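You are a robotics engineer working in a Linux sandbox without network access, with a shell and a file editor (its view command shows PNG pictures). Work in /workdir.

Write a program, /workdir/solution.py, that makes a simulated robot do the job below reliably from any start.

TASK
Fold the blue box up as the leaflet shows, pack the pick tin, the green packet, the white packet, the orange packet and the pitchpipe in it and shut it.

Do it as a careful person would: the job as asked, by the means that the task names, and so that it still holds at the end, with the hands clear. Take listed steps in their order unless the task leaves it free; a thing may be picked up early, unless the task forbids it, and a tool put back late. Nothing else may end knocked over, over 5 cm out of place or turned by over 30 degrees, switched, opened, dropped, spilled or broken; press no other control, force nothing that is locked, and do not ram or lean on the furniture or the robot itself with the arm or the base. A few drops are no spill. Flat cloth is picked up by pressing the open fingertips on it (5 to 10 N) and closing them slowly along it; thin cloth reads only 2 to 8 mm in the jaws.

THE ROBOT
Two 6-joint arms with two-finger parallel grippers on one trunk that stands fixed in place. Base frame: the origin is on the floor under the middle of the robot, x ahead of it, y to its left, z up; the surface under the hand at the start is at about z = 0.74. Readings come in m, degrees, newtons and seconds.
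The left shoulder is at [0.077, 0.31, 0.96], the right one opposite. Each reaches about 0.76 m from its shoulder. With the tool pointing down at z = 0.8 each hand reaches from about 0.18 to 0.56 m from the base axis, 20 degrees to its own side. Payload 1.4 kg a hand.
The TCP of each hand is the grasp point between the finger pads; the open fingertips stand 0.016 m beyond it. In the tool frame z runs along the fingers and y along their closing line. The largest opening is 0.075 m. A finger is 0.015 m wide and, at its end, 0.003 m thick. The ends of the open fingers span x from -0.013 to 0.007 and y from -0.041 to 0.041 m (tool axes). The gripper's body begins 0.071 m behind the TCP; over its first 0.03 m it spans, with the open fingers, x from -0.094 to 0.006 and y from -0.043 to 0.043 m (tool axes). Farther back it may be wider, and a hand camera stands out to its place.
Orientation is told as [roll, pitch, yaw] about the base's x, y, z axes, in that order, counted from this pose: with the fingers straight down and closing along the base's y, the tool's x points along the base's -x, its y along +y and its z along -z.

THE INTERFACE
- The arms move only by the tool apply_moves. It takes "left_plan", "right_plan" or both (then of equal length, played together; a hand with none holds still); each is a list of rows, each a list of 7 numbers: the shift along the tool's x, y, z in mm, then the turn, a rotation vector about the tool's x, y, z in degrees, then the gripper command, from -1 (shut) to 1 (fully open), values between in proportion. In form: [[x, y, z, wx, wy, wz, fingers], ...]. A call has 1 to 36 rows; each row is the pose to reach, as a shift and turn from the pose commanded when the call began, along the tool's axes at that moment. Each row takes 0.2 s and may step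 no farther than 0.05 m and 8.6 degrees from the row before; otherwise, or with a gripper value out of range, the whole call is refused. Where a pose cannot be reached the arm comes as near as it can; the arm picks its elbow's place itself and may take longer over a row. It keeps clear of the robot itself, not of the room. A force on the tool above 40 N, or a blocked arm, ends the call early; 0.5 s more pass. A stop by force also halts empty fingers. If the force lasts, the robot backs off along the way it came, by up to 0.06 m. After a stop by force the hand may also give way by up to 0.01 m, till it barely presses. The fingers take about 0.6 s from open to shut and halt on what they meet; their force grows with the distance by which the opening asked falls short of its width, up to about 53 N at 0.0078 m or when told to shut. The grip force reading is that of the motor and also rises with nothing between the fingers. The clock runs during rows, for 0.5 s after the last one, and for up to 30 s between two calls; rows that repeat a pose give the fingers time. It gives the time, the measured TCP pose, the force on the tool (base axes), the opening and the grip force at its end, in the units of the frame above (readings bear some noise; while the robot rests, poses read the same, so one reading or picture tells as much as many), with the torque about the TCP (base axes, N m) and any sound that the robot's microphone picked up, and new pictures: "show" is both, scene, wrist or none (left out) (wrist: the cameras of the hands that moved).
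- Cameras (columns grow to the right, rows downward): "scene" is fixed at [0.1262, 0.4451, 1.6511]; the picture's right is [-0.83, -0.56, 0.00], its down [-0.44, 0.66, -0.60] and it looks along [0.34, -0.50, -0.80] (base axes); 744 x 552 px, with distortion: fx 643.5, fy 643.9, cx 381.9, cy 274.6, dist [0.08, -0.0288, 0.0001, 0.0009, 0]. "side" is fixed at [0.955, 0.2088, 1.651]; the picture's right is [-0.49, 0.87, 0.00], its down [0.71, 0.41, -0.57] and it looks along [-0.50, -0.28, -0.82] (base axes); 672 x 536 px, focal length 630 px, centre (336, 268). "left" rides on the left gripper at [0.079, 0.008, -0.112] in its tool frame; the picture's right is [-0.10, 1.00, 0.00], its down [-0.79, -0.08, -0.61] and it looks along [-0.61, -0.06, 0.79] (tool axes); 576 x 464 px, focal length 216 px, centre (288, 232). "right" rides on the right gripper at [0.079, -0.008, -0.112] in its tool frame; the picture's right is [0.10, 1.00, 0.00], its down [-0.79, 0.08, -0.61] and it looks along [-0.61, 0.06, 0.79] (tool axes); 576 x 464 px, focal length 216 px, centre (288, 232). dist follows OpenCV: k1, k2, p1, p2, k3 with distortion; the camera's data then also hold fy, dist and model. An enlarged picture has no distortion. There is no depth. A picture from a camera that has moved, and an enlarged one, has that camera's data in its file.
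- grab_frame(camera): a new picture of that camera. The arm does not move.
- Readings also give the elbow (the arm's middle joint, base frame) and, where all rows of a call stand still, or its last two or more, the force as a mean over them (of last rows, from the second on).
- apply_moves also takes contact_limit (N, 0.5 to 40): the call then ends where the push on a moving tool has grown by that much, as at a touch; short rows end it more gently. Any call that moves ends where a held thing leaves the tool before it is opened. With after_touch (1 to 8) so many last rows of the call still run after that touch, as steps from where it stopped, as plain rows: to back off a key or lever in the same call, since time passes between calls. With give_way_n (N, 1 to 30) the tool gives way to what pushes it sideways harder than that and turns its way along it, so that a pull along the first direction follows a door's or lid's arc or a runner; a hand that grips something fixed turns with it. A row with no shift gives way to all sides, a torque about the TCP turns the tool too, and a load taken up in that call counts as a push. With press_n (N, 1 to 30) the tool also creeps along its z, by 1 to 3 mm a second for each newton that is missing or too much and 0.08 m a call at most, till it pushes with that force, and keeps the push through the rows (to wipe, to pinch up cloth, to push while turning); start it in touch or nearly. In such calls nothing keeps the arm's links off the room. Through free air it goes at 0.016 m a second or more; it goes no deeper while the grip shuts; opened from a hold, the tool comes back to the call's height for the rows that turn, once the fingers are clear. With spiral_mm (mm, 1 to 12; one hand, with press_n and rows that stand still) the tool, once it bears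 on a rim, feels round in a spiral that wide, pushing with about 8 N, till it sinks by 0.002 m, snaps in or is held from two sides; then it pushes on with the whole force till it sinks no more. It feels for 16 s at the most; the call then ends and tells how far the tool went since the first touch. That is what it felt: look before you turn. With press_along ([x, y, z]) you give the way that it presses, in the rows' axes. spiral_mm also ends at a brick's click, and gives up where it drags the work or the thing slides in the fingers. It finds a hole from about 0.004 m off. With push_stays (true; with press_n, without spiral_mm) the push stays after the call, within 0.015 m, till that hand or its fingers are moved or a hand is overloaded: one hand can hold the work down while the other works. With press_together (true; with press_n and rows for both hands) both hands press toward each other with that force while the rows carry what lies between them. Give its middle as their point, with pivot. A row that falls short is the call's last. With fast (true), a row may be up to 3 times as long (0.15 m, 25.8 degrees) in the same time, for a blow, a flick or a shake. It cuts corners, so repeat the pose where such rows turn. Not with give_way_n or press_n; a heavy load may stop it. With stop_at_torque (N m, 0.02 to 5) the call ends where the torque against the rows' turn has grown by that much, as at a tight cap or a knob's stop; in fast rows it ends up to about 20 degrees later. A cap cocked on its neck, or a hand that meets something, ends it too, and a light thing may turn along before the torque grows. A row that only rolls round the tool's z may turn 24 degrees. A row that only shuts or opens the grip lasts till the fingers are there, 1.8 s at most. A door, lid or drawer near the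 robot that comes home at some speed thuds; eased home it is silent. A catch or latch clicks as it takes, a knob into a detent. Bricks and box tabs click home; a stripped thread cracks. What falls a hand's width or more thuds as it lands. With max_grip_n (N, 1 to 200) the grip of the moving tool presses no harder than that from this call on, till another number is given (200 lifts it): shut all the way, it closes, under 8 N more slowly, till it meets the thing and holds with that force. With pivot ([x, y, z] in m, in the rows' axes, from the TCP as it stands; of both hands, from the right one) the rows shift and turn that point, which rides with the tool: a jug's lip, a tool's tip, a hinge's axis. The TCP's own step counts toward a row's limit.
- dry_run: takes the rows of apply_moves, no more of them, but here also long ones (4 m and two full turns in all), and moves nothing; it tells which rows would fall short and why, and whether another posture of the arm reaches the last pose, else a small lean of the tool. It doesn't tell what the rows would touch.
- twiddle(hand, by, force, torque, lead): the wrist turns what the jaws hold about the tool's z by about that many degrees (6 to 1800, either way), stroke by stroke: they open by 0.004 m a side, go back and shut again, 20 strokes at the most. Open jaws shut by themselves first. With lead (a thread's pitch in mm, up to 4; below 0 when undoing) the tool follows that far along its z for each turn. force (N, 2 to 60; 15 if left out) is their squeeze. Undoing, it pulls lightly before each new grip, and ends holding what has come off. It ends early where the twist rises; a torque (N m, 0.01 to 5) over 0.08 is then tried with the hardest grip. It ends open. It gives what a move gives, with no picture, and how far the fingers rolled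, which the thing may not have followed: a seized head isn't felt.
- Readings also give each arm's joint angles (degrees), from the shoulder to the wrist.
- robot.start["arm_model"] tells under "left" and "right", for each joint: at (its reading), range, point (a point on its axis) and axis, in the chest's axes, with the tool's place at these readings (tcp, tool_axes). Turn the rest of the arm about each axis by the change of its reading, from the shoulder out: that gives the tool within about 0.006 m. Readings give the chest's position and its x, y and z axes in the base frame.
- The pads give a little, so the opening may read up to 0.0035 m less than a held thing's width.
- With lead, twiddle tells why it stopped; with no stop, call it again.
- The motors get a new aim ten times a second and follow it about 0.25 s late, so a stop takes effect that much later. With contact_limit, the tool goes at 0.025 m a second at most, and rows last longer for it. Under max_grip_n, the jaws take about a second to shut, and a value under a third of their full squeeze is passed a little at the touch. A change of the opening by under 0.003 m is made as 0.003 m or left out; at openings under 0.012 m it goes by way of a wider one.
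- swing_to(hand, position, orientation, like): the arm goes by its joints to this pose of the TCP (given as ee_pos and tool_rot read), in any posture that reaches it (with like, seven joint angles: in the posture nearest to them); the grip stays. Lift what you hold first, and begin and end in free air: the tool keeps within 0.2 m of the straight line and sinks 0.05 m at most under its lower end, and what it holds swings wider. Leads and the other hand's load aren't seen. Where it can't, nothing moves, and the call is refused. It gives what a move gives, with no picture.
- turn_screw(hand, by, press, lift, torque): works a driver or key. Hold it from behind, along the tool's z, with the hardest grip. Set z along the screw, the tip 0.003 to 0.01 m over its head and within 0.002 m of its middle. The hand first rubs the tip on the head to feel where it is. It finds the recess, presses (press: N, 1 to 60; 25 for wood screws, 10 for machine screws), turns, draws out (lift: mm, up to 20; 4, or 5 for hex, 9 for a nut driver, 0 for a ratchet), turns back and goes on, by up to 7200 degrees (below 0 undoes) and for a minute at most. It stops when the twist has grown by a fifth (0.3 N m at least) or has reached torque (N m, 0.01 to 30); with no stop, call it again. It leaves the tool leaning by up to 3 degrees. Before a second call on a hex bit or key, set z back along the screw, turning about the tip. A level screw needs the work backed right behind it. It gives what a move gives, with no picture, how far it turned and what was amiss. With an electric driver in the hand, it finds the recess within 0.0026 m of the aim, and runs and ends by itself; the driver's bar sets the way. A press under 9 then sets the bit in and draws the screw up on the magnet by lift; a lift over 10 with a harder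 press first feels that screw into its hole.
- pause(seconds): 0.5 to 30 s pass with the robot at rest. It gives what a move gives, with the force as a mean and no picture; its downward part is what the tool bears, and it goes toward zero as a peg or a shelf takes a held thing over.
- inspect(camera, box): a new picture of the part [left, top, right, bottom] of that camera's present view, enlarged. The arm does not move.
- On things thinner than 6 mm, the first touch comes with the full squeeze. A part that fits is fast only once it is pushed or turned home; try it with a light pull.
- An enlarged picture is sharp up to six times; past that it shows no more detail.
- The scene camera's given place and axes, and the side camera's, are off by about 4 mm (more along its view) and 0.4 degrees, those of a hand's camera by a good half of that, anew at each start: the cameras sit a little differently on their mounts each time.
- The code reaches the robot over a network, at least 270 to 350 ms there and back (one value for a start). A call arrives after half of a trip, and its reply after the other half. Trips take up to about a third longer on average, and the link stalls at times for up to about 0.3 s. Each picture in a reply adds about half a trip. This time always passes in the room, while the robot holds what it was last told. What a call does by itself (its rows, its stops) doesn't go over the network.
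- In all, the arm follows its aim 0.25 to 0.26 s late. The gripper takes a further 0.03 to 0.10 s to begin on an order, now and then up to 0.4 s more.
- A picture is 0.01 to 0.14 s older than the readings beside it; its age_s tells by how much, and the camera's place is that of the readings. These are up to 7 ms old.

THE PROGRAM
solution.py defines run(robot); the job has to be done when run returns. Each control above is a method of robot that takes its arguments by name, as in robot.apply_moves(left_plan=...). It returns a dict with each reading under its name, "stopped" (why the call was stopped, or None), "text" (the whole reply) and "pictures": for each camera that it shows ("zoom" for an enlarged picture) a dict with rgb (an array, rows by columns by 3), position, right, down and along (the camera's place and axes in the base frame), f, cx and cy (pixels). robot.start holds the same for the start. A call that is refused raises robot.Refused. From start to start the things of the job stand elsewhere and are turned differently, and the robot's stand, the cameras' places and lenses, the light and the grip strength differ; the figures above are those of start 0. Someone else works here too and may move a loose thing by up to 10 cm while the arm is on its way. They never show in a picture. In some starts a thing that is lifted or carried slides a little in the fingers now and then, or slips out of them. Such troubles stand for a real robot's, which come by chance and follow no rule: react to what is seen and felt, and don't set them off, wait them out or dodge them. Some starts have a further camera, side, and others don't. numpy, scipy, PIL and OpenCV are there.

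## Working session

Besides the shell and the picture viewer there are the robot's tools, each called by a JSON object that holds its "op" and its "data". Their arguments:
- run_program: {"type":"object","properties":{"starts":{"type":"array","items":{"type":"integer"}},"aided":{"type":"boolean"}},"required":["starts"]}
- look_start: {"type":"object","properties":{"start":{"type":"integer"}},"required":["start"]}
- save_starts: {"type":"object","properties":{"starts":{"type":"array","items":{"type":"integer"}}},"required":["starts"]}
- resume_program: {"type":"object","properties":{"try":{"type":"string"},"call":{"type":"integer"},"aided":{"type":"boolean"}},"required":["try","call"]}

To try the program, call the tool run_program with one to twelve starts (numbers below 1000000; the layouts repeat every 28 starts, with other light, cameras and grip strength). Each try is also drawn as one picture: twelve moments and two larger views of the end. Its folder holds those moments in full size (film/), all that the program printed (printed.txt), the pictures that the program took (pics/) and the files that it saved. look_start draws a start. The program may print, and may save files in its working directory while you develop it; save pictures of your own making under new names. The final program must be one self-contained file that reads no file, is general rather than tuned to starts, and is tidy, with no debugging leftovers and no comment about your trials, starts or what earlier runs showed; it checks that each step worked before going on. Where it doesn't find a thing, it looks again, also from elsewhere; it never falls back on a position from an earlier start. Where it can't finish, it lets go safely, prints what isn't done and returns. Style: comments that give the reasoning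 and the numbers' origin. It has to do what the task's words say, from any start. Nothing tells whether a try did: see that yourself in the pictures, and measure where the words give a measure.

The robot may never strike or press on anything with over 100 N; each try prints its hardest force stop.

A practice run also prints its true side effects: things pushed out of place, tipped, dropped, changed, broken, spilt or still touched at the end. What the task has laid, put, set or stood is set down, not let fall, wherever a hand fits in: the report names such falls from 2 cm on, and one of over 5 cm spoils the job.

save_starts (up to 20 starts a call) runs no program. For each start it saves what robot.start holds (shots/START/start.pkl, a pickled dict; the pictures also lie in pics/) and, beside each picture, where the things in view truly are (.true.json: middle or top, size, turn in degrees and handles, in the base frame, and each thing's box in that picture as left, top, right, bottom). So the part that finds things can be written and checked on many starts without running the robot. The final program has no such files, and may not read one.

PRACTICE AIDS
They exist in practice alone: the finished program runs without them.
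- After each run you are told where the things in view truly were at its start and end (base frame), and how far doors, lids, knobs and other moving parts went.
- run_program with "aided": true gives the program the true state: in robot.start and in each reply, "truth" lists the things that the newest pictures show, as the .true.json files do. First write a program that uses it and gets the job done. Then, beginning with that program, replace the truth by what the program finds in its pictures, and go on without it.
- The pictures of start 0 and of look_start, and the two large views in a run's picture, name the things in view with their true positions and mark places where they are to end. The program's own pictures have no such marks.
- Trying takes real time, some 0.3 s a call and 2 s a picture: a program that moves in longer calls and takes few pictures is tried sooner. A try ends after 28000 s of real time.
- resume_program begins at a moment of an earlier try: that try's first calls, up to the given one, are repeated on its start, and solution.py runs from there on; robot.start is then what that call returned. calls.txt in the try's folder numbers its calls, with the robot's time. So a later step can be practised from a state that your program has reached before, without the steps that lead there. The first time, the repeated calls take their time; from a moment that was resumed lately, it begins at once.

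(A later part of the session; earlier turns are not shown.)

```bash
cd /workdir && cat src/10_geom.py src/20_box.py src/40_hands.py
```

```text
import collections
import contextlib
import dataclasses
import functools
import itertools
import math
import re

import cv2
import numpy as np
from scipy.linalg import block_diag
from scipy.spatial.distance import cdist
from scipy.spatial.transform import Rotation

MM = 1e-3
TABLE = 0.74  # the height of the table's top
HANDS = ('left', 'right')
SIGN = {'left': 1, 'right': -1}
OTHER = {'left': 'right', 'right': 'left'}
TOOL_DOWN = np.diag([-1.0, 1.0, -1.0])  # the tool's axes at roll = pitch = yaw = 0


class Trouble(Exception):
    """A step did not work."""


class Slipped(Trouble):
    """What a hand held has left it."""


# --------------------------------------------------------------------------- geometry

def rot_vec(degrees):
    return cv2.Rodrigues(np.radians(np.asarray(degrees, float)))[0]


def rot_z(degrees):
    return rot_vec((0, 0, degrees))


def vec_rot(matrix):
    """The rotation vector of a matrix, in degrees."""
    spin = np.array([matrix[2, 1] - matrix[1, 2], matrix[0, 2] - matrix[2, 0], matrix[1, 0] - matrix[0, 1]])
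    sine = math.sqrt(spin @ spin) + 1e-12
    return spin / sine * math.degrees(math.atan2(sine, matrix.trace() - 1))


def pose(position=(0, 0, 0), axes=np.eye(3)):
    t = np.eye(4)
    t[:3, :3], t[:3, 3] = axes, position
    return t


def on_table(x, y, yaw=0.0):
    """A frame that lies on the table's top."""
    return pose((x, y, TABLE), rot_z(yaw))


def heading(t):
    return math.degrees(math.atan2(t[1, 0], t[0, 0]))


def inverse(t):
    return pose(-t[:3, :3].T @ t[:3, 3], t[:3, :3].T)


def apply(t, points):
    return np.asarray(points, float) @ t[:3, :3].T + t[:3, 3]


def turn_about(point, axis, degrees):
    r = rot_vec(np.multiply(axis, degrees))
    return pose(point - r @ point, r)


def unit(v):
    v = np.asarray(v, float)
    return v / np.linalg.norm(v, axis=-1, keepdims=True)


def wrap(degrees, period=360):
    return (degrees + period / 2) % period - period / 2


def blend(a, b, s):
    """The pose a share s of the way from a to b."""
    turn = vec_rot(a[:3, :3].T @ b[:3, :3])
    return pose(a[:3, 3] + s * (b[:3, 3] - a[:3, 3]), a[:3, :3] @ rot_vec(s * turn))


def gap(a, b):
    """Distance (m) and turn (degrees) between two poses."""
    return np.linalg.norm(a[:3, 3] - b[:3, 3]), np.linalg.norm(vec_rot(a[:3, :3].T @ b[:3, :3]))


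def rectangle(x0, x1, y0, y1):
    return np.array([(x0, y0, 0), (x1, y0, 0), (x1, y1, 0), (x0, y1, 0)], float)


def distances(blocks, spheres):
    """How far each sphere (x, y, z, radius) is from the nearest block (frame, low, high)."""
    frames, low, high = map(np.array, zip(*blocks))
    local = (spheres[:, :3] - frames[:, None, :3, 3]) @ frames[:, :3, :3]
    beyond = np.maximum(low[:, None] - local, local - high[:, None])
    signed = np.linalg.norm(np.maximum(beyond, 0), axis=2) + np.minimum(beyond.max(2), 0)
    return signed.min(0) - spheres[:, 3]


def read_pose(reply, hand):
    axes = Rotation.from_euler('xyz', reply[hand + '_tool_rot'], degrees=True).as_matrix()
    return pose(reply[hand + '_ee_pos'], axes @ TOOL_DOWN)


class Chain:
    """One arm's kinematics, from robot.start['arm_model'] (its third joint is a dummy)."""
    USED = [0, 1, 3, 4, 5, 6]

    def __init__(self, start, hand):
        model = start['arm_model'][hand]
        chest = pose(start['chest position'], np.array(start['chest axes']).T)
        self.at = np.array(model['at'])[self.USED]
        self.low, self.high = np.array(model['range'])[self.USED].T
        self.low[2] = 12  # with its elbow straighter than this, an arm no longer gives way to a touch
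        self.points = apply(chest, np.array(model['point'])[self.USED])
        self.axes = unit(np.array(model['axis'])[self.USED] @ chest[:3, :3].T)
        axes = Rotation.from_matrix(np.array(model['tool_axes']).T).as_matrix()
        self.tool = chest @ pose(model['tcp'], axes)
        # A joint's motion is the exponential of its twist, which Rodrigues' formula gives.
        self.twists = np.zeros((6, 4, 4))
        self.twists[:, :3, :3] = np.cross(np.eye(3), self.axes[:, None])
        self.twists[:, :3, 3] = np.cross(self.points, self.axes)

    def forward(self, q):
        """The tool's pose, and a point and the direction of each joint's axis."""
        angles = np.radians(q - self.at)[:, None, None]
        turns = np.eye(4) + np.sin(angles) * self.twists + (1 - np.cos(angles)) * (self.twists @ self.twists)
        links = np.array(list(itertools.accumulate(turns, np.matmul)))
        points = (links[:, :3, :3] @ self.points[..., None])[..., 0] + links[:, :3, 3]
        return links[-1] @ self.tool, points, (links[:, :3, :3] @ self.axes[..., None])[..., 0]

    def guess(self, goal):
        """A posture near the one for this pose: the arm turned toward it, the wrist rolled."""
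        toward = goal[:3, 3] - 0.2 * goal[:3, 2] - self.points[0]
        swing = math.degrees(math.atan2(toward[1], toward[0]))
        yaw = math.degrees(math.atan2(-goal[0, 1], goal[1, 1]))
        return np.array([swing, 35, 110, 25, 90, np.clip(wrap(swing - yaw), -110, 110)])

    def solve(self, goal, q, margin=2.0):
        """Joint angles for a pose by damped least squares, and whether they reach it."""
        q = np.array(q, float)
        for _ in range(20):
            t, points, axes = self.forward(q)
            turn = np.radians(vec_rot(goal[:3, :3] @ t[:3, :3].T))
            error = np.r_[goal[:3, 3] - t[:3, 3], 0.2 * turn]
            if np.linalg.norm(error) < 1e-4:
                return q, True
            jac = np.vstack([np.cross(axes, t[:3, 3] - points).T, 0.2 * axes.T])
            step = np.degrees(np.linalg.solve(jac.T @ jac + 1e-5 * np.eye(6), jac.T @ error))
            step *= min(1.0, 25 / np.abs(step).max())
            q = np.clip(q + step, self.low + margin, self.high - margin)
        return q, False


# --------------------------------------------------------------------------- the box

# The blank in its own frame, in mm, measured in rectified close-ups: the origin is on the table
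# under the floor's middle, x points to the lid, y to the left. The creases lie in the middle of
# the card's thickness. A panel is (parent, point on its crease, the crease's direction, outline);
# a positive angle lifts it off the table. The floor's own angle is its tilt about the back crease.
CARD = 3.0
Panel = collections.namedtuple('Panel', 'parent point axis outline')


def make_panels():
    def both_halves(half):
        return half + [(x, -y) for x, y in reversed(half)]

    panels = {
        'floor': (None, (71.5, 0), (0, 1), both_halves([(-71.5, 86.5), (71.5, 86.5)])),
        'front': ('floor', (-71.5, 0), (0, 1), both_halves([(-118.6, 87.5), (-71.5, 87.5)])),
        'top': ('front', (-118.6, 0), (0, 1), both_halves([(-125.3, 83.4), (-118.6, 83.4)])),
        'inner': ('top', (-125.3, 0), (0, 1), both_halves(
            [(-170.7, 29), (-173.7, 31), (-173.7, 63), (-170.7, 65), (-170.7, 80.4), (-125.3, 83.2)])),
        'back': ('floor', (71.5, 0), (0, -1), both_halves([(71.5, 86.5), (119, 86.5)])),
        'lid': ('back', (119, 0), (0, -1), both_halves([(119, 81.8), (251.5, 81.8)])),
        'flap': ('lid', (251.5, 0), (0, -1), both_halves([(251.5, 76.5), (289.9, 65)])),
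    }
    for side, s in (('left', 1), ('right', -1)):
        def mirrored(points):
            return [(x, s * y) for x, y in points][::s]

        panels[side + ' side'] = ('floor', (0, s * 86.5), (s, 0), mirrored(
            [(-69, 86.5), (-69, 133.2), (69, 133.2), (69, 86.5)]))
        panels[side + ' front ear'] = (side + ' side', (-68, 0), (0, 1), mirrored(
            [(-128.4, 89.4), (-128.4, 121), (-108.3, 131.4), (-68, 131.4), (-68, 89.4)]))
        panels[side + ' back ear'] = (side + ' side', (68, 0), (0, -1), mirrored(
            [(68, 89.4), (68, 131.4), (103, 131.4), (122.4, 121), (122.4, 89.4)]))
        panels[side + ' wing'] = ('lid', (0, s * 81.8), (s, 0), mirrored(
            [(125, 81.8), (126.8, 90.3), (131.6, 97.4), (140.2, 104.8), (151.6, 112.4),
             (167.5, 120.3), (229.4, 120.3), (244.3, 81.8)]))
    return {name: Panel(parent, np.array([*point, CARD / 2]) * MM, np.array([*axis, 0.0]),
                        np.array(outline, float) * MM)
            for name, (parent, point, axis, outline) in panels.items()}


PANELS = make_panels()
SLOTS = [np.array([(-67, s * 29), (-62.8, s * 29), (-62.8, s * 66), (-67, s * 66)])[::s] * MM
         for s in (1, -1)]


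def panel_poses(angles):
    """For each panel, the motion from its place in the flat blank to its folded place."""
    poses = {}
    for name, (parent, point, axis, _) in PANELS.items():
        poses[name] = poses.get(parent, np.eye(4)) @ turn_about(point, axis, angles.get(name, 0.0))
    return poses


def carried_by(name):
    """A panel and all those that hang on it."""
    return [name] + [n for child, panel in PANELS.items() if panel.parent == name
                     for n in carried_by(child)]


def on_panel(name, angles, x, y, off):
    """Where the blank's point (x, y) goes, taken `off` out from the panel's outer face (mm)."""
    return apply(panel_poses(angles)[name], np.array([x, y, -off]) * MM) / MM


def inside(outline, xy):
    """Which points lie within an outline (crossing count)."""
    a, b = outline, np.roll(outline, -1, 0)
    x, y = xy[..., 0, None], xy[..., 1, None]
    crossing = a[:, 0] + (y - a[:, 1]) * (b[:, 0] - a[:, 0]) / (b[:, 1] - a[:, 1] + 1e-12)
    return (((a[:, 1] > y) != (b[:, 1] > y)) & (x < crossing)).sum(-1) % 2 == 1


def rim_samples(spacing=0.004):
    """Points along each panel's rim: (points, outward directions, is it a cut and not a crease)."""
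    rims = {}
    for name, (*_, outline) in PANELS.items():
        points, outward = [], []
        for loop in [outline] + (SLOTS if name == 'floor' else []):
            for a, b in zip(loop, np.roll(loop, -1, 0)):
                n = int(np.linalg.norm(b - a) / spacing)
                points += [a + (b - a) * (i + 0.5) / n for i in range(n)]
                outward += [unit([a[1] - b[1], b[0] - a[0]])] * n
        points, outward = np.array(points), np.array(outward)
        beyond = points + 0.0012 * outward
        crease = np.any([inside(other.outline, beyond) for key, other in PANELS.items()
                         if key != name and key != 'floor'], 0)
        if name != 'floor':
            crease |= inside(PANELS['floor'].outline, beyond)
        zeros = np.zeros((len(points), 1))
        rims[name] = np.hstack([points, zeros + CARD / 2 * MM]), np.hstack([outward, zeros]), ~crease
    return rims


RIMS = rim_samples()


@dataclasses.dataclass(frozen=True)
class Box:
    """Where the box lies and how far each crease is folded."""
    frame: np.ndarray
    angles: dict

    def folded(self, angles):
        return Box(self.frame, {**self.angles, **angles})

    def poses(self):
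        return {name: self.frame @ t for name, t in panel_poses(self.angles).items()}

    def outlines(self):
        return [apply(t, np.insert(PANELS[name].outline, 2, CARD / 2 * MM, axis=1))
                for name, t in self.poses().items()]

    def blocks(self):
        return [(t, [*PANELS[name].outline.min(0), 0], [*PANELS[name].outline.max(0), CARD * MM])
                for name, t in self.poses().items()]


# --------------------------------------------------------------------------- the things to pack

@dataclasses.dataclass(frozen=True)
class Thing:
    """Sizes in mm. Its frame lies under its middle, with x along its longer side."""
    name: str
    colour: str
    size: tuple
    slot: tuple  # its place on the box's floor: x, y and turn
    round: bool = False

    def footprint(self, margin=0.0):
        x, y = self.size[0] / 2 + margin, self.size[1] / 2 + margin
        if self.round:
            return np.array([rot_z(a) @ [x, 0, 0] for a in range(0, 360, 15)]) * MM
        return rectangle(-x, x, -y, y) * MM

    def block(self, frame):
        x, y, z = np.array(self.size) * MM
        return frame, [-x / 2, -y / 2, 0], [x / 2, y / 2, z]


# The slots make two rows. They leave 7 mm or more between the things and to where the flap, the
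# wings and the ears come to stand, and 17 mm for the fingers.
THINGS = [
    Thing('pick tin', 'red', (58, 42, 17), (38, 37, 90)),
    Thing('green packet', 'green', (56, 36, 18), (-22, 49, 0)),
    Thing('white packet', 'white', (62, 26, 17), (-21, 1, 0)),
    Thing('orange packet', 'orange', (48, 38, 20), (-26, -48, 0)),
    Thing('pitchpipe', 'black', (52, 52, 17), (33, -40, 0), round=True),
]


# --------------------------------------------------------------------------- the hands

TIP = pose([0, 0, 14.5 * MM])  # the fingers' ends, seen from the TCP
OPEN = 75.0
# N m per radian, from how far each joint gives way while a hand presses on the table.
STIFFNESS = np.array([260, 350, 200, 48, 15, 11.0])
# The hand's shape in mm from the fingers' ends, measured in close-ups. A finger thickens toward
# its root, and its edge on the tool's -x side slants at 43 degrees.
FINGER = np.array([(0, 2.5), (22, 6), (30, 7), (40, 11), (60, 20), (72, 24)])
PALM = np.array([(x, y, -100, 18) for x in (-77, -45, -12) for y in (-27, 0, 27)]
                + [(-44, 0, -135, 32), (-44, 0, -170, 32)]  # the neck
                + [(x, 0, -145, 12) for x in (0, 20, 40, 60)] + [(82, 0, -135, 22)])  # the camera
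BEAM = (np.eye(4), (-0.2, -0.5, 0), (0.165, 0.5, 0.857))  # the part of the robot that it keeps off


def finger_face(spacing):
    """Points over a finger's outer face: (x, thickness, z)."""
    return np.array([(x, np.interp(depth, *FINGER.T), -depth) for depth in np.arange(0, 73, spacing)
                     for x in np.linspace(-6 - 0.93 * depth, 6, 2 + int(depth / (spacing + 4)))])


FINE_FACE, COARSE_FACE = finger_face(2), finger_face(12)


def first_free(ways):
    """The first of some (lack of room, ...) that lacks next to none, or else the least bad one."""
    tried = []
    for way in ways:
        if way[0] < 0.003:
            return way
        tried.append(way)
    return min(tried, key=lambda way: way[0])


@dataclasses.dataclass(frozen=True)
class Tip:
    """Where the fingers' ends are to be, in a frame that lies on the table (mm, degrees, N)."""
    place: tuple
    lean: tuple = (0, 0)  # how far the wrist leans toward the frame's x and y
    yaw: float = 0.0  # at 0 the fingers close along y, and the camera stands out toward -x
    width: float = 0.0
    finger: int = 0  # place is that of the pad on the tool's +y or -y side; 0: midway between them
    push: tuple = (0, 0, 0)  # on the work
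    squeeze: bool = False  # the jaws are told to shut, and `width` is that of what they hold
    carry: np.ndarray = dataclasses.field(default_factory=pose)  # moves the frame, hand and all

    def but(self, **changes):
        return dataclasses.replace(self, **changes)

    def shifted(self, *by):
        return self.but(place=np.add(self.place, by), push=(0, 0, 0))

    def pressing(self, force, sideways=(0, 0)):
        return self.but(push=(*sideways, -force))

    def opening(self):
        return 0.0 if self.squeeze else self.width

    def pose(self, frame):
        nod, tilt, _ = rot_z(-self.yaw) @ [*self.lean, 0]
        axes = rot_z(self.yaw) @ rot_vec((-tilt, 0, 0)) @ rot_vec((0, nod, 0)) @ TOOL_DOWN
        middle = self.place - axes[:, 1] * self.finger * self.width / 2
        return frame @ self.carry @ pose(middle * MM, axes)


class Hands:
    """Moves the hands to true poses: it allows for the joints' offsets and for their softness."""

    def __init__(self, robot):
        self.robot, self.reply = robot, robot.start
        self.chain = {h: Chain(robot.start, h) for h in HANDS}
        self.offset = {h: np.zeros(6) for h in HANDS}
        self.aim = {h: read_pose(robot.start, h) for h in HANDS}
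        self.opening = {h: self.width(h) for h in HANDS}
        self.clicks = 0

    def width(self, hand):
        return self.reply[hand + '_grip_width'] / MM

    def joints(self, hand):
        """The joint angles as read, made exact from the finer reading of the pose."""
        coarse = np.array(self.reply[hand + '_joint angles'])[Chain.USED]
        return self.chain[hand].solve(read_pose(self.reply, hand), coarse, margin=-20)[0]

    def links(self, hand):
        return self.chain[hand].forward(self.joints(hand) + self.offset[hand])

    def tip(self, hand):
        return self.links(hand)[0] @ TIP

    def posture(self, hand, tip, frame, ease=0):
        """The joint readings that give this tip, or None where the arm doesn't reach it.

        To get there the wrist may lean toward the shoulder by up to `ease` degrees more."""
        chain = self.chain[hand]
        toward = unit((apply(inverse(frame @ tip.carry), chain.points[0]) / MM - tip.place)[:2])
        for more in range(0, ease + 1, 3):
            goal = tip.but(lean=tip.lean + more * toward).pose(frame)
            q, reached = chain.solve(goal @ inverse(TIP), chain.guess(goal), margin=-3)
            _, points, axes = chain.forward(q)
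            levers = np.cross(axes, apply(goal, [0, tip.finger * tip.width / 2 * MM, 0]) - points)
            q += np.degrees(levers @ (frame[:3, :3] @ tip.push) / STIFFNESS) - self.offset[hand]
            if reached and np.all((q > chain.low + 2.5) & (q < chain.high - 2.5)):
                return q
        return None

    def needed_posture(self, hand, tip, frame, ease):
        q = self.posture(hand, tip, frame, ease)
        if q is None:
            raise Trouble(f'the {hand} hand does not reach {np.round(tip.pose(frame)[:3, 3], 3)}')
        return q

    def body(self, hand, q, width):
        """Spheres (x, y, z, radius) that fill a hand, its wrist's motors and its forearm."""
        tool, points, axes = self.chain[hand].forward(q + self.offset[hand])
        x, thick, z = COARSE_FACE.T
        local = np.vstack([np.c_[x, s * (width + thick) / 2, z, thick / 2] for s in (1, -1)] + [PALM])
        arm = [(*(points[4] - 0.02 * axes[4]), 0.042), (*points[3], 0.046)]
        arm += [(*(points[3] + k / 4 * (points[2] - points[3])), 0.036) for k in (1, 2, 3, 4)]
        return np.vstack([np.c_[apply(tool @ TIP, local[:, :3] * MM), local[:, 3] * MM], arm])

    def clearance(self, state, blocks):
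        """For each sphere of both arms, the way to the nearest block or to the other arm."""
        left, right = (self.body(h, state[h][:6], state[h][6]) for h in HANDS)
        # The robot itself wants its arms 15 mm farther apart than they need be.
        apart = cdist(left[:, :3], right[:, :3]) - left[:, 3:] - right[:, 3] - 0.015
        return np.minimum(distances(blocks, np.vstack([left, right])), np.r_[apart.min(1), apart.min(0)])

    def raised(self, hand, state, height):
        """A hand's joints and opening with its tool lifted to a height, or as near as it goes."""
        tool = self.chain[hand].forward(state[:6])[0]
        if tool[2, 3] >= height:
            return state
        tool[2, 3] = height
        return np.r_[self.chain[hand].solve(tool, state[:6], margin=4)[0], state[6]]

    def states_between(self, start, end):
        """States from one to another, in steps that are short enough for a row."""
        count = 1
        for h in HANDS:
            tools = [self.chain[h].forward(q)[0] for q in np.linspace(start[h][:6], end[h][:6], 4)]
            shift, turn = np.max([gap(a, b) for a, b in zip(tools, tools[1:])], 0)
            count = max(count, math.ceil(3 * shift / 0.035), math.ceil(3 * turn / 7.5))
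        return [{h: start[h] + (end[h] - start[h]) * (k + 1) / count for h in HANDS}
                for k in range(count)]

    def travel(self, frame, goals, blocks):
        """Bring hands to their tips through free air: by the lowest way that stays 20 mm off
        everything (or as far off as its ends are), together or one after the other."""
        start = {h: np.r_[self.joints(h), self.width(h)] for h in HANDS}
        end = {**start, **{h: np.r_[self.needed_posture(h, tip, frame, 45), tip.width]
                           for h, tip in goals.items()}}
        need = np.minimum(self.clearance(start, blocks), self.clearance(end, blocks)).clip(None, 0.02)

        def leg(group, state):
            """Ways for some hands at rising heights, each with the room that it lacks."""
            for height in (0, 0.87, 0.93, 1.02):
                states = [state]
                for ends, level in ((start, height), (end, height), (end, 0)):
                    via = {**state, **{h: self.raised(h, ends[h], level) for h in group}}
                    states += self.states_between(states[-1], via)
                yield max((need - self.clearance(s, blocks)).max() for s in states), group, states[1:]

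        def route(order):
            legs = []
            for group in order:
                legs.append(first_free(leg(group, legs[-1][2][-1] if legs else start)))
            return max(lack for lack, _, _ in legs), legs

        orders = [[tuple(goals)]] + ([[(h,), (OTHER[h],)] for h in HANDS] if len(goals) > 1 else [])
        lack, legs = first_free(map(route, orders))
        if lack > 0.018:
            raise Trouble('there is no free way for the hands')
        for _, group, states in legs:
            self.play({h: [(self.chain[h].forward(s[h][:6])[0], s[h][6]) for s in states]
                       for h in group})
        for h in HANDS:
            self.confirm_aim(h)

    def go(self, frame, ways, step=30.0, turn=8.0, dwell=0.0, grip=None, holding=False):
        """Lead the hands in step through their lists of tips, by at most `step` mm a row."""
        rows = {h: [] for h in ways}
        last = {h: (self.aim[h], self.opening[h]) for h in ways}
        for k in range(max(map(len, ways.values()))):
            tips = {h: way[min(k, len(way) - 1)] for h, way in ways.items()}
            goal = {h: (self.chain[h].forward(self.needed_posture(h, tip, frame, 12))[0], tip.opening())
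                    for h, tip in tips.items()}
            count = 1
            for h in ways:
                shift, angle = gap(last[h][0] @ TIP, goal[h][0] @ TIP)
                # The jaws close by some 25 mm in a row's time; 15 leaves them a reserve.
                count = max(count, shift / MM / step, angle / turn,
                            abs(goal[h][1] - last[h][1]) / min(step, 15))
            for share in np.arange(1, math.ceil(count) + 1) / math.ceil(count):
                for h in ways:
                    (a, wide_a), (b, wide_b) = last[h], goal[h]
                    rows[h].append((blend(a, b, share), wide_a + share * (wide_b - wide_a)))
            last = goal
        self.play({h: r + [r[-1]] * round(dwell / 0.2) for h, r in rows.items()}, grip, holding)

    def grip(self, hand, width, force=200):
        self.play({hand: [(self.aim[hand], width)] * 3}, force)

    def rise(self, height):
        """Lift both hands straight up, where they are below this height."""
        rows = {}
        for h in HANDS:
            state = self.raised(h, np.r_[self.joints(h), self.opening[h]], height)
            goal = self.chain[h].forward(state[:6])[0]
            rows[h] = [(blend(self.aim[h], goal, k / 10), self.opening[h]) for k in range(1, 11)]
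        self.play(rows)
        for h in HANDS:
            self.confirm_aim(h)

    def confirm_aim(self, hand):
        """Rows count from the pose last commanded, which a call that fell short leaves in doubt. In
        free air a hand rests within 4 mm of it; if this one doesn't, its aim is set anew."""
        here = read_pose(self.reply, hand)
        shift, turn = gap(self.aim[hand], here)
        if shift > 0.006 or turn > 2:
            self.aim[hand] = here
            with contextlib.suppress(self.robot.Refused):
                self.reply = self.robot.swing_to(
                    hand=hand, position=self.reply[hand + '_ee_pos'], orientation=self.reply[hand + '_tool_rot'],
                    like=self.reply[hand + '_joint angles'])

    def play(self, rows, grip=None, holding=False):
        """Send rows of (pose, opening), 36 a call. The robot stops when something leaves its jaws,
        and takes card that springs off a finger for that; unless a hand is `holding`, the rows go on."""
        for _ in range(8):
            plans, grip, count = {'max_grip_n': grip} if grip else {}, None, len(next(iter(rows.values())))
            for h in rows:
                steps = [(inverse(self.aim[h]) @ t, w) for t, w in rows[h][:36]]
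                plans[h + '_plan'] = [[*(t[:3, 3] / MM).tolist(), *vec_rot(t[:3, :3]).tolist(),
                                       float(np.clip(2 * w / OPEN - 1, -1, 1))] for t, w in steps]
            try:
                self.reply = self.robot.apply_moves(**plans)
            except self.robot.Refused as refusal:
                raise Trouble(f'a move was refused: {refusal}') from None
            for h in rows:
                self.aim[h], self.opening[h] = rows[h][:36][-1]
            self.clicks += self.reply['text'].count('click')
            stop, done = self.reply['stopped'], 36
            if stop or 'out of reach' in self.reply['text']:
                # A stop puts the aims of both arms where the arms are, so a hand at rest loses its push.
                moved, rows = tuple(rows), {h: rows.get(h) or [(self.aim[h], self.opening[h])] * count for h in HANDS}
                self.aim.update({h: read_pose(self.reply, h) for h in (HANDS if stop else moved)})
                if not stop or 'left the tool' not in stop:
                    raise Trouble(stop or 'out of reach')
                if holding:
                    raise Slipped(stop)
                row = re.search(r'row (\d+)', stop)
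                done = min(max(int(row[1]) - 2, 0) if row else 36, count - 1)
            if done >= count:
                return
            rows = {h: rest[done:] for h, rest in rows.items()}
        raise Trouble('the robot keeps stopping')
```

```bash
cd /workdir && cat src/50_place.py src/90_dev.py
```

```text
# --------------------------------------------------------------------------- the workplace

# What stands around the table, as blocks in the frame at its front right corner (m), measured in
# views from above and made 8 mm larger for the error of that frame.
ROOM = [((0, 0, -0.05), (0.8, 0.7, -0.005)),  # the table itself, which the tips may come close to
        ((-0.1, -0.2, -0.7), (1, 0, 1)),  # the wall
        ((0.03, 0.715, -0.7), (1, 1.5, 0.115)),  # the bench
        ((0.137, 0.67, 0.105), (0.193, 0.97, 0.195)),  # the brush that overhangs the bench
        ((0.53, 0.1, 0), (0.8, 0.65, 0.3))]  # the leaflet
PARKED = {'left': Tip((270, 420, 1020), yaw=-35), 'right': Tip((260, -270, 1000), yaw=25)}
# Where the fingers come down beside the flat blank, for its sides and for the lid's wings.
LANES = {'side': rectangle(-20, 45, -165, 165) * MM, 'wing': rectangle(95, 155, -165, 165) * MM}
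# Where the flat blank is pressed to drag it: on its ears. A larger panel would spread the push,
# and with it the table's friction, so widely that the fingers slip when they turn the blank.
PRESS_POINTS = np.array([(x, y, CARD + 2) for x in (-96, 93) for y in (-109, 109)])
# How a thing is taken: the tip stands in `frame`, which lies under the thing's middle, and `rim`
# holds points around the thing's underside in that frame.
Grip = collections.namedtuple('Grip', 'hand tip frame rim')


def distance_map(plan, outlines):
    """For each cell of a plan, how far it is from the nearest outline (m)."""
    return cv2.distanceTransform(np.uint8(plan.draw(outlines) < 0.3), cv2.DIST_L2, 5) * plan.cell


class Workplace:
    """What is known of the table, the box and the things, and the moves that all steps share."""

    def __init__(self, robot):
        self.hands = Hands(robot)
        self.eyes = Eyes(robot, self.hands)
        self.table = self.box = None
        self.station = None  # the frame at which the box is to lie for the present step
        self.doubts = {}  # for each crease that has been worked since the last look: its range
        self.places = {}  # the frames of the things
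        self.packed = set()  # and which of them lie in the box as they should

    # ---- moving

    def blocks(self, without=None):
        return ([BEAM] + [(self.table, *block) for block in ROOM] + self.box.blocks()
                + [thing.block(frame) for thing, frame in self.places.items() if thing != without])

    def go(self, step=30, turn=8, dwell=0.0, grip=None, holding=False, frame=None, **ways):
        self.hands.go(self.box.frame if frame is None else frame, ways, step, turn, dwell, grip, holding)

    def travel(self, frame=None, **goals):
        self.hands.travel(self.box.frame if frame is None else frame, goals, self.blocks())

    def travel_alone(self, frame=None, **goals):
        """Travel, and park a hand that has no goal where it is out of the way and of the picture."""
        frame = self.box.frame if frame is None else frame
        self.travel(frame, **{h: goals.get(h) or PARKED[h].but(carry=inverse(frame)) for h in HANDS})

    def approach(self, **goals):
        """Bring the hands over their work, and see that nothing has been moved meanwhile."""
        before = self.box.frame
        self.travel_alone(**goals)
        if self.look() or self.misplaced(0.7):
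            raise Trouble('something has been moved')
        if gap(before, self.box.frame)[0] > 0.008:
            self.travel(**goals)

    def bear(self, frame, tips, force):
        """Press shut fingers on the flat card, and learn from it how high they truly are."""
        self.go(frame=frame, step=10, **{h: [tip.shifted(0, 0, 14), tip, tip.pressing(force)]
                                         for h, tip in tips.items()})
        for hand in tips:
            self.eyes.feel(hand, TABLE + CARD * MM)

    def let_go(self):
        """Open the jaws a little where they are, and take the hands up."""
        for hand in HANDS:
            with contextlib.suppress(Trouble):
                self.hands.grip(hand, min(OPEN, self.hands.width(hand) + 16))
        self.hands.rise(TABLE + 0.13)

    def until(self, what, done, attempt, tries=5):
        """Repeat an attempt until the pictures show that it has worked."""
        for _ in range(tries):
            if done():
                return
            try:
                self.settle()
                attempt()
            except Trouble as trouble:
                print(f'Could not {what} ({trouble}); looking again.')
                self.let_go()
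            self.look(step_back=True)
        if not done():
            raise Trouble(f'could not {what}')

    # ---- looking

    def angle(self, crease):
        return self.box.angles.get(crease, 0.0)

    def expect(self, creases):
        """Note what a move should do to some creases: (likely, least, most) for each."""
        for name, (likely, *span) in creases.items():
            self.box, self.doubts[name] = creased(self.box, name, likely), span

    def over_blank(self):
        """A frame at the flat blank's middle, or as near to it as the hands reach."""
        middle = apply(self.box.frame, [0.058, 0, 0])
        return on_table(min(middle[0], 0.5), middle[1], heading(self.table))

    def tour(self):
        """Views of the blank from postures like those of the work, spread over each joint's range."""
        views, frame = self.eyes.views(()), self.over_blank()
        for (x, y, z), (nod, tilt), yaw, aside in (((-140, 150, 170), (12, 0), -25, 0),
                                                   ((-190, 112, 75), (-3, 8), -80, 0),
                                                   ((-70, 110, 75), (-12, 25), -35, -60),
                                                   ((40, 130, 90), (-28, 15), 0, 0),
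                                                   ((-110, 140, 100), (0, 10), 15, -50),
                                                   ((-50, 70, 80), (-15, 20), -10, 90)):
            tips = {h: Tip((x, s * y + aside, z), (nod, s * tilt), s * yaw) for h, s in SIGN.items()}
            if not all(self.has_room(h, [(tip, frame)], 0.015, ease=45) for h, tip in tips.items()):
                continue
            try:
                self.travel(frame, **tips)
            except Trouble:
                continue  # the other views are enough
            views += [self.eyes.view(hand) for hand in HANDS]
        return views + self.eyes.views(())

    def survey(self):
        """Find the table, the blank and the things, and learn the errors of cameras and joints."""
        self.hands.rise(1.04)
        self.hands.travel(np.eye(4), {'left': PARKED['left']}, [BEAM])
        for _ in range(3):
            views = self.eyes.views(())
            self.table = find_table(views)
            self.box = find_box(views, Box(on_table(0.45, 0), {}), 0.35, 180)
            views = self.tour()
            self.eyes.forget()
            self.box = self.eyes.fit(views, self.box, {}, (25, 18, 12, 8, 5, 3, 2), learn=True)
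            # Had the blank been moved meanwhile, the views before and after would not both agree.
            if all(met > 0.7 * n - 20 for n, met in (agreement([v], self.box) for v in views)):
                break
        else:
            raise Trouble('could not find the flat blue box')
        self.table = find_table(views)
        for thing in THINGS:
            self.find(thing, views)
        tips = {h: Tip((-25, s * 62, CARD + 2), (-18, s * 16)) for h, s in SIGN.items()}
        frame = self.over_blank()
        if self.reach_for_box(tips, frame):
            self.bear(frame, tips, 14)
            self.bear(frame, tips, 6)
            self.go(frame=frame, **{h: [tip.shifted(0, 0, 60)] for h, tip in tips.items()})

    def look(self, step_back=False):
        """Bring the box's place and creases up to date, if need be also from other places. Tells
        whether one of the things has been moved."""
        def fits(box, share):
            in_view, met = agreement(views, box)
            return met > max(60, share * in_view)

        for x, y, z in ((0, 0, 0), (-60, 170, 170), (-110, 120, 220)):
            if z and step_back:
                self.travel(**{h: Tip((x, s * y, z), yaw=-s * 35) for h, s in SIGN.items()})
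            views = self.eyes.views([h for h in HANDS if z or self.hands.tip(h)[2, 3] < 0.98])
            box = self.eyes.track(views, self.box, self.doubts)
            if not fits(box, 0.65):
                box = self.eyes.track(views, find_box(views, self.box, 0.15, 45), self.doubts)
            if fits(box, 0.65):
                break
        else:
            raise Trouble('the box is not to be seen as it should be')
        if fits(box, 0.8):
            box = self.eyes.fit(views, box, {n: 3 for n, a in box.angles.items() if a > 3}, (4, 2), learn=True)
        self.box, self.doubts = box, {}
        return any([self.has_moved(thing, views) for thing in list(self.places) if thing not in self.packed])

    def ground(self, points):
        """The height at which something would lie at these points; nan beside the table's top."""
        height = np.where(self.on_top(points), TABLE, np.nan)
        for name, t in self.box.poses().items():
            if t[2, 2] > 0.9:
                local = apply(inverse(t), points)
                rise = (CARD * MM - local[..., 2]) / t[2, 2]
                over = inside(PANELS[name].outline, local[..., :2] + rise[..., None] * t[2, :2])
                height = np.where(over, points[..., 2] + rise, height)
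        return height

    def on_top(self, points, margin=0.0):
        """Which points lie on the table, this far within its edges and short of the leaflet."""
        x, y = np.moveaxis(apply(inverse(self.table), points)[..., :2], -1, 0)
        return (x > margin) & (x < 0.56 - margin) & (y > margin) & (y < 0.71 - margin)

    def find(self, thing, views, span=None, close=False):
        """Seek a thing within `span` of where it was, or else all over the table."""
        middle = self.places[thing][:3, 3] if span else apply(self.table, [0.26, 0.35, 0])
        frame = find_thing(views, thing, middle, span or 0.45, self.ground, close)
        if frame is None:
            return False
        # Its two ends look alike, so it is taken to have turned the shorter way.
        before = heading(self.places.get(thing, frame))
        turn = 0 if thing.round else wrap(heading(frame) - before, 180)
        self.places[thing] = pose(frame[:3, 3], rot_z(before + turn))
        return True

    def has_moved(self, thing, views):
        """Whether a thing is found elsewhere, after a picture has shown bare wood in its place."""
        before = self.places[thing]
        core = apply(before, thing.footprint(-8) + [0, 0, thing.size[2] * MM])[None]
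        if (max(sample(view.shows('wood'), view.project(core)).mean() for view in views) < 0.5
                or fit_thing(views, thing, before[:3, 3], 0.008, [heading(before)])[1].max() > 0.6):
            return False
        return self.find(thing, views, 0.13) and gap(before, self.places[thing])[0] > 0.015

    def locate(self, thing, hand):
        """Look at a thing from where the hand is; if it is not there, look all over the table."""
        if thing in self.places:
            views = self.eyes.views([hand])
            if any(self.find(thing, views, span, close=True) for span in (0.01, 0.15)):
                return
        views = self.look_in(hand)
        for x, y, yaw in ((0.1, 0.16, -20), (0.08, 0.2, 15), (0.22, 0.17, 0)):
            self.travel(self.table, **{h: Tip((x / MM, (0.35 + s * y) / MM, 190), (5, 0), s * yaw)
                                       for h, s in SIGN.items()})
            views += self.eyes.views(HANDS)
            if self.find(thing, views, close=True):
                return
        raise Trouble(f'the {thing.name} is not to be seen')

    def look_in(self, hand):
        """Views with a hand's camera right above the box's floor, where no wall hides anything."""
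        self.travel_alone(**{hand: Tip((28, SIGN[hand] * 8, 88), (5, SIGN[hand] * 5), width=OPEN)})
        return self.eyes.views([hand])

    # ---- moving the things

    def has_room(self, hand, tips, margin, without=None, ease=0):
        """Whether a hand reaches all these (tip, frame), with this much room around it."""
        blocks = self.blocks(without)
        for tip, frame in tips:
            q = self.hands.posture(hand, tip, frame, ease)
            if q is None or distances(blocks, self.hands.body(hand, q, tip.width)).min() < margin:
                return False
        return True

    def grips(self, thing, frame, turns, leans):
        """The ways to take a thing that lies at this frame, with the hand turned and leaning so."""
        hands = sorted(HANDS, key=lambda h: np.linalg.norm(self.hands.chain[h].points[0] - frame[:3, 3]))
        for turn, hand, lean in itertools.product(turns, hands, leans):
            across, start = thing.size[abs(wrap(turn, 180)) < 45], frame @ pose(axes=rot_z(turn))
            width = min(across + 18 + abs(wrap(turn, 90)), OPEN)
            # The lowest corner of the fingers stays 4 mm off the table.
            tip = Tip((0, 0, 4 + np.abs(np.sin(np.radians(lean))) @ (6, width / 2)), lean, 0, width)
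            if self.has_room(hand, [(tip, start), (tip.shifted(0, 0, 50), start)], 0.004, thing):
                yield Grip(hand, tip, start, thing.footprint() @ rot_z(turn))

    def lift_for(self, thing, grip, end):
        """How high a thing has to be lifted (mm) to take the grip's frame to `end`: a little, or
        over the box's walls. None if the hand can't do it."""
        hand, tip, start, rim = grip
        down = tip.but(width=tip.width - 10).shifted(0, 0, 2)
        if gap(start, end)[1] > 120 or not self.has_room(hand, [(down, end)], -0.001, thing):
            return None
        frames = [blend(end, start, k / 12) for k in range(13)]
        for lift in (15, 26, 57):
            underside = np.vstack([apply(frame, rim + [0, 0, (lift + 4) * MM]) for frame in frames])
            way = [(down.shifted(0, 0, max(50, lift + 15)), end)]
            way += [(down.shifted(0, 0, lift), frame) for frame in frames]
            if (distances(self.blocks(thing), np.insert(underside, 3, 0, axis=1)).min() > 0.009
                    and self.has_room(hand, way, 0.005, thing)):
                return lift
        return None

    def carry(self, thing, grip, end, lift):
        """Take a thing and set it down with the grip's frame at `end`. Nothing is taken where a
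        closer look shows it elsewhere."""
        hand, tip, start, _ = grip
        before = self.places[thing]
        self.travel_alone(start, **{hand: tip.shifted(0, 0, 50)})
        self.locate(thing, hand)
        shift, turn = gap(before, self.places[thing])
        if shift > 0.012 or turn > 15:
            return
        start = self.places[thing] @ inverse(before) @ start
        self.travel_alone(start, **{hand: tip.shifted(0, 0, 40)})
< truncated lines 286-326 >
...          end = goal @ inverse(here) @ grip.frame
                if lift := self.lift_for(thing, grip, end):
                    self.carry(thing, grip, end, lift)
                    return True
        return False

    def make_room(self, keep_out):
        """Put aside the things that lie within 8 mm of these outlines."""
        def in_the_way(thing):
            plan = Plan(self.places[thing][:3, 3], 0.06, 0.002)
            foot = plan.draw([apply(self.places[thing], thing.footprint(8))])
            return (foot * plan.draw(keep_out)).max() > 0.5

        for _, thing in itertools.product(range(3), list(self.places)):
            if not self.in_box(thing, -5) and in_the_way(thing):
                here = self.places[thing]
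                spots = self.free_spots(thing, keep_out, here[:3, 3])
                self.shift_thing(thing, (pose(spot, here[:3, :3]) for spot in spots))

    # ---- moving the box

    def nodded(self, hand, tip, end):
        """The tip, nodded just enough for the hand to follow the box to this frame, or None."""
        def follows(tip, frame):
            q = self.hands.posture(hand, tip, frame)
            return (q is not None and distances([BEAM], self.hands.body(hand, q, tip.width)).min() > 0.005
                    and self.has_room(hand, [(tip.shifted(0, 0, 40), frame)], 0.005))

        for nod in (*range(-10, -52, -8), 4):
            tip = tip.but(lean=(rot_z(tip.yaw) @ [nod, 0, 0])[:2])
            if all(follows(tip, blend(self.box.frame, end, share)) for share in (0, 1, 0.5)):
                return tip
        return None

    def reach_for_box(self, tips, frame=None):
        """Bring hands over the box. Tells whether all is still where it was."""
        before = self.box.frame
        self.travel_alone(frame, **{h: tip.shifted(0, 0, 55) for h, tip in tips.items()})
        return not self.look() and gap(before, self.box.frame)[0] < 0.012

    def drag(self, end):
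        """Press on the flat blank with both hands and take it along: the fingers grip card (0.75)
        better than the table does (0.55). That friction holds the soft arms back, so each pulls by
        about as much, and aims ahead by what it still lags. Before the fingers lift, their aims
        are brought back to where they are."""
        def lag(hand):
            return (tips[hand].place - apply(inverse(end), self.hands.tip(hand)[:3, 3]) / MM)[:2]

        def at_most(vector, limit):
            return vector * limit / max(limit, np.linalg.norm(vector))

        def presser(hand, point):
            x, y, _ = point - apply(inverse(halfway), self.hands.chain[hand].points[0]) / MM
            return self.nodded(hand, Tip(point, yaw=math.degrees(math.atan2(y, x))), end)

        def awkwardness(pair):  # the hands like to be side by side, and near to the robot
            left, right = apply(halfway, np.array(pair) * MM)
            return unit(right - left)[1] + max(left[0], right[0])

        halfway = blend(self.box.frame, end, 0.5)
        for pair in sorted(itertools.permutations(PRESS_POINTS, 2), key=awkwardness)[:5]:
            tips = {hand: presser(hand, point) for hand, point in zip(HANDS, pair)}
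            if all(tips.values()):
                break
        else:
            raise Trouble('the hands do not reach the blank')
        if not self.reach_for_box(tips):
            return
        self.bear(self.box.frame, tips, 12)
        back, self.box = inverse(end) @ self.box.frame, Box(end, self.box.angles)
        pull, ahead = {h: at_most(lag(h), 5.5) for h in HANDS}, {h: np.zeros(2) for h in HANDS}
        self.go(**{h: [tip.but(carry=back).pressing(12, pull[h])] for h, tip in tips.items()})
        for _ in range(3):
            self.go(step=15, turn=5, **{h: [tip.shifted(*ahead[h], 0).pressing(12, pull[h])]
                                        for h, tip in tips.items()})
            if all(np.linalg.norm(lag(h)) < 3 for h in HANDS):
                break
            ahead = {h: at_most(ahead[h] + lag(h), 15) for h in HANDS}
        tips = {h: tip.shifted(*-lag(h), 0) for h, tip in tips.items()}
        self.go(**{h: [tip.pressing(12), tip, tip.shifted(0, 0, 8), tip.shifted(0, 0, 70)]
                   for h, tip in tips.items()})

    def tow(self, end):
        """Pinch a standing side and lead the box over the table by it."""
        for hand in HANDS[::-1]:
            pinch = self.nodded(hand, Tip((0, SIGN[hand] * 90, 18), width=44), end)
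            if pinch and self.angle(hand + ' side') > 55:
                break
        else:
            raise Trouble('no hand reaches a side of the box')
        if not self.reach_for_box({hand: pinch}):
            return
        shut = pinch.but(width=0).shifted(0, -SIGN[hand] * 3.5, 0)
        self.go(step=15, dwell=0.4, **{hand: [pinch, shut]})
        self.box = Box(end, self.box.angles)
        self.go(step=15, turn=5, dwell=0.4, holding=True, **{hand: [shut.shifted(0, 0, 1)]})
        self.go(**{hand: [pinch, pinch.shifted(0, 0, 55)]})

    def misplaced(self, strictness=1.0):
        shift, turn = gap(self.box.frame, self.station)
        return max(shift / 0.022, turn / 8) * strictness > 1

    def settle(self):
        """Bring the box to its station, and the things out of its way."""
        strictness = 1.0
        for stroke in range(9):
            if not self.misplaced(strictness):
                self.make_room(self.work_area())
                return
            strictness = 2.0 if stroke < 4 else 1.1
            # It is turned about a point near the blank's middle, where it sweeps least table.
            pivot = pose((0.05, 0, 0))
            start, goal = self.box.frame @ pivot, self.station @ pivot
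            strokes = math.ceil(gap(start, goal)[1] / 50 + 0.01)
            way = [blend(start, goal, k / (10 * strokes)) @ inverse(pivot) for k in range(10 * strokes + 1)]
            self.make_room([o for frame in way for o in Box(frame, self.box.angles).outlines()]
                           + self.work_area())
            standing = max(self.angle(h + ' side') for h in HANDS) > 55
            (self.tow if standing else self.drag)(way[10])
            self.look(step_back=True)
        raise Trouble('the box does not come to its place')

    def work_area(self):
        """The part of the table that the box and the fingers need at the station."""
        outlines = Box(self.station, self.box.angles).outlines()
        return outlines + [apply(self.station, lane) for panel, lane in LANES.items()
                           if min(self.angle(f'{h} {panel}') for h in HANDS) < 60]


# ---- dev only
import pickle,time,os,sys,glob,traceback
np.set_printoptions(suppress=True,linewidth=200,precision=1); cv2.setNumThreads(1)
STOP=None; CHEAT=False; ZOOM=True
TRUE={'left side':'left side','right side':'right side','left front ear':'left front ear','right front ear':'right front ear','left back ear':'left back ear','right back ear':'right back ear','front wall':'front','wall top':'top','inner wall':'inner','back wall':'back','lid':'lid','lid flap':'flap','left lid wing':'left wing','right lid wing':'right wing'}
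def ab(n): return ''.join(w[0] for w in n.split()) if ' ' in n else n
def caller():
    f=sys._getframe(2); skip=('go','play','travel','travel_alone','approach','<lambda>','hold','bear','grip','dplay','dlook','g','look','attempt','views','view','<listcomp>')
    while f.f_code.co_name in skip: f=f.f_back
    return f'{f.f_code.co_name}:{f.f_lineno}'
class Tap:
    def __init__(s,robot): s.r=robot; s.start=dict(robot.start); s.Refused=robot.Refused; s.n=0; s.seen={}; s.truth={}; s.pics=[]; s.job=None; s.take(robot.start)
    def take(s,r):
        ch=''
        for t in r.get('truth',[]):
            s.truth[t['name']]=t
            if 'now' in t and t['name'][9:] in TRUE:
                k=TRUE[t['name'][9:]]
                if abs(t['now']-s.seen.get(k,0))>=1.5: ch+=f" {ab(k)}:{t['now']:.0f}"; s.seen[k]=t['now']
        return ch
    def box(s):
        b=s.truth.get('blue box'); return b and on_table(*b['centre'][:2],b['yaw']+90)
    def __getattr__(s,k):
        f=getattr(s.r,k)
        def g(**kw):
            r=f(**kw); s.n+=1; ch=s.take(r); J=s.job
            if k=='grab_frame': s.pics.append((kw['camera'],{**J.hands.reply,**r}))
            elif k=='swing_to': LOG.write(f">> {s.n} RESYNC {kw['hand']} {caller()}\n")
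            elif k=='apply_moves' and J.box is not None:
                o=''; H=J.hands; H.reply=r; B=J.box.frame
                for h in HANDS:
                    p=(inverse(B)@H.tip(h))[:3,3]*1000
                    if p[2]<125 and (h+'_plan' in kw or ch): o+=f" {h[0]}({p[0]:.0f},{p[1]:.0f},{p[2]:.0f})w{H.width(h):.0f}F{tuple(int(round(x)) for x in B[:3,:3].T@r[h+'_ft_force'])}".replace(', ',',')
                if s.box() is not None:
                    b=s.truth['blue box']; c=apply(inverse(B),b['centre'])*1000-s.bias; o+=f" box({c[0]:.0f},{c[1]:.0f},{c[2]:.0f}){wrap(b['yaw']+90-heading(B)):.0f}/{b.get('tilt')}"
                x=' '.join(l[:100] for l in r['text'].split('\n') if 'heard' in l or 'stopped' in l or 'reach' in l)
                LOG.write(f"{s.n} {caller()}{o}{ch} {x}\n"); LOG.flush()
            return r
        return g
    bias=np.zeros(3)
def small(r):
    r=dict(r); r['pictures']={c:{**p,'rgb':cv2.imencode('.png',np.asarray(p['rgb']))[1]} for c,p in r['pictures'].items()}; r.pop('arm_model',0); return r
def dump(J,tag,**more):
    T=J.hands.robot; T.k=getattr(T,'_k',0) if '_k' in T.__dict__ else 0; T._k=T.k+1
    pickle.dump(dict(tag=tag,pics=[(c,small(r)) for c,r in T.pics],mount=J.eyes.errors,cov=J.eyes.covariance,offset=J.hands.offset,truth=dict(T.truth),seen=dict(T.seen),model=MODEL,**more),open(f'look{T.n:03d}.pkl','wb')); T.pics=[]
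class DevJob(Job):
    def look(s,step_back=False):
        T=s.hands.robot; T.pics=[]; prior=(s.box.frame,dict(s.box.angles)); doubts=dict(s.doubts); tag=caller(); t0=time.process_time(); views=[]
        ok=False; v0=s.eyes.views
        def keep(h):
            views[:]=v0(h); return list(views)
        s.eyes.views=keep
        try: r=super().look(step_back); ok=True; return r
        finally:
            s.eyes.views=v0; views=views if ok else []
            o=f'{T.n} LOOK {tag} {len(T.pics)}p {time.process_time()-t0:.1f}s {"/".join(str(int(x)) for x in agreement(views,s.box)) if views else "FAILED"}'
            if T.box() is not None:
                e=inverse(s.box.frame)@T.box(); o+=f' e({e[0,3]*1000-T.bias[0]:.0f},{e[1,3]*1000-T.bias[1]:.0f}){heading(e):.1f}'
            if s.station is not None: e=inverse(s.station)@s.box.frame; o+=f' s({e[0,3]*1000:.0f},{e[1,3]*1000:.0f}){heading(e):.0f}'
            o+=''.join(f' {ab(k)}:{s.angle(k):.0f}'+(f'({T.seen.get(k,0):.0f})' if T.truth else '') for k in PANELS if k in doubts or (T.truth and abs(s.angle(k)-T.seen.get(k,0))>6))
            LOG.write(o+'\n'); LOG.flush(); dump(s,tag,prior=prior,doubts=doubts,result=(s.box.frame,dict(s.box.angles)))
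            if CHEAT and T.truth: s.box=s.box.folded({k:T.seen[k] for k in doubts if k in T.seen})
    def has_moved(s,thing,views):
        a=s.places[thing]; r=super().has_moved(thing,views)
        if s.places[thing] is not a: LOG.write(f'>> refound {gap(a,s.places[thing])[0]*1000:.0f}{s.errors([thing])}\n')
        return r
    def errors(s,things):
        T=s.hands.robot; o=''
        for th in things:
            t=T.truth.get(th.name); f=s.places.get(th)
            if f is None: o+=f' {th.name[:5]}:--'
            elif t: e=(np.array(t['centre'])-f[:3,3]-s.box.frame[:3,:3]@T.bias/1000)*1000; o+=f" {th.name[:5]}:({e[0]:.0f},{e[1]:.0f}){0 if th.round else wrap(heading(f)-t['yaw'],180):.0f}"
        return o
    def locate(s,thing,hand):
        T=s.hands.robot; T.pics=[]; tag=caller(); old=s.places.get(thing)
        try: super().locate(thing,hand)
        finally:
            LOG.write(f"{T.n} LOCATE {tag} {len(T.pics)}p{s.errors([thing])} moved {0 if old is None or thing not in s.places else gap(old,s.places[thing])[0]*1000:.0f}\n"); dump(s,tag,thing=thing.name,old=old,table=s.table,result=(s.box.frame,dict(s.box.angles)))
    def survey(s):
        T=s.hands.robot
        try: super().survey()
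        finally:
            if T.box() is not None and s.box: e=inverse(s.box.frame)@T.box(); T.bias=np.r_[e[:2,3]*1000,0]
            LOG.write(f'SURVEY table {s.table[:2,3]*1000} {heading(s.table):.1f} box {s.box.frame[:2,3]*1000} {heading(s.box.frame):.0f} bias {T.bias[:2]}{s.errors(THINGS)} off {s.hands.offset} m {[s.eyes.errors[h][:3] for h in HANDS]}\n'.replace('array',''))
    def tour(s):
        v=super().tour(); dump(s,'survey',table=s.table,result=(s.box.frame,{})); return v
def state(J):
    T=J.hands.robot
    return dict(aim=J.hands.aim,opening=J.hands.opening,errors=J.eyes.errors,cov=J.eyes.covariance,fixed=J.eyes.fixed,table=J.table,box=(J.box.frame,J.box.angles),station=J.station,doubts=J.doubts,
        places={t.name:f for t,f in J.places.items()},packed=[t.name for t in J.packed],seen=T.seen,truth=T.truth,bias=T.bias,n=T.n,model=MODEL,clock=J.hands.reply['clock'],ee=J.hands.reply['right_ee_pos'])
def run(robot):
    global LOG,MODEL
    LOG=open('log.txt','w'); T=Tap(robot); first=0; S=None
    if robot.start['clock']>1:
        for f in sorted(glob.glob('/workdir/runs/*/state_*.pkl'))[::-1]:
            if abs(float(f.split('_')[-1][:-4])-robot.start['clock'])<8:
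                S=pickle.load(open(f,'rb'))
                if np.abs(np.array(S['ee'])-robot.start['right_ee_pos']).max()<.003: break
                S=None
        T.start.update({k:v for k,v in S['model'].items() if k not in T.start}); T.start.setdefault('pictures',{})
    MODEL={k:T.start[k] for k in('arm_model','chest position','chest axes')}
    J=T.job=DevJob(T)
    if S:
        H=J.hands; H.aim,H.opening=S['aim'],S['opening']; J.eyes.errors,J.eyes.covariance,J.eyes.fixed=S['errors'],S['cov'],S['fixed']; H.offset={h:J.eyes.errors[h,'joints'] for h in HANDS}; J.table,J.station,J.doubts=S['table'],S['station'],S['doubts']; J.box=Box(*S['box'])
        N={t.name:t for t in THINGS}; J.places={N[k]:f for k,f in S['places'].items()}; J.packed={N[k] for k in S['packed']}; T.seen,T.truth,T.bias,T.n=S['seen'],S['truth'],S['bias'],S['n']; first=S['next']
    say=lambda *a:(LOG.write('>> '+' '.join(map(str,a))+'\n'),LOG.flush())
    globals()['print']=say; t0=time.time(); res='done'
    for k,step in list(enumerate(J.steps()))[first:]:
        try: step()
        except Trouble as e: res=f'NOT DONE {step.__name__}: {e}'; say(res); J.let_go(); break
        except Exception: res='CRASH '+step.__name__; say(res,traceback.format_exc()); break
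        say('END',step.__name__,'call',T.n,f"t={J.hands.reply['clock']:.0f} real={time.time()-t0:.0f} cpu={time.process_time():.0f}")
        pickle.dump({**state(J),'next':k+1},open(f"state_{T.n}_{J.hands.reply['clock']:.2f}.pkl",'wb'))
        if step.__name__==STOP: break
    sys.stdout.write(res+'\n')
```

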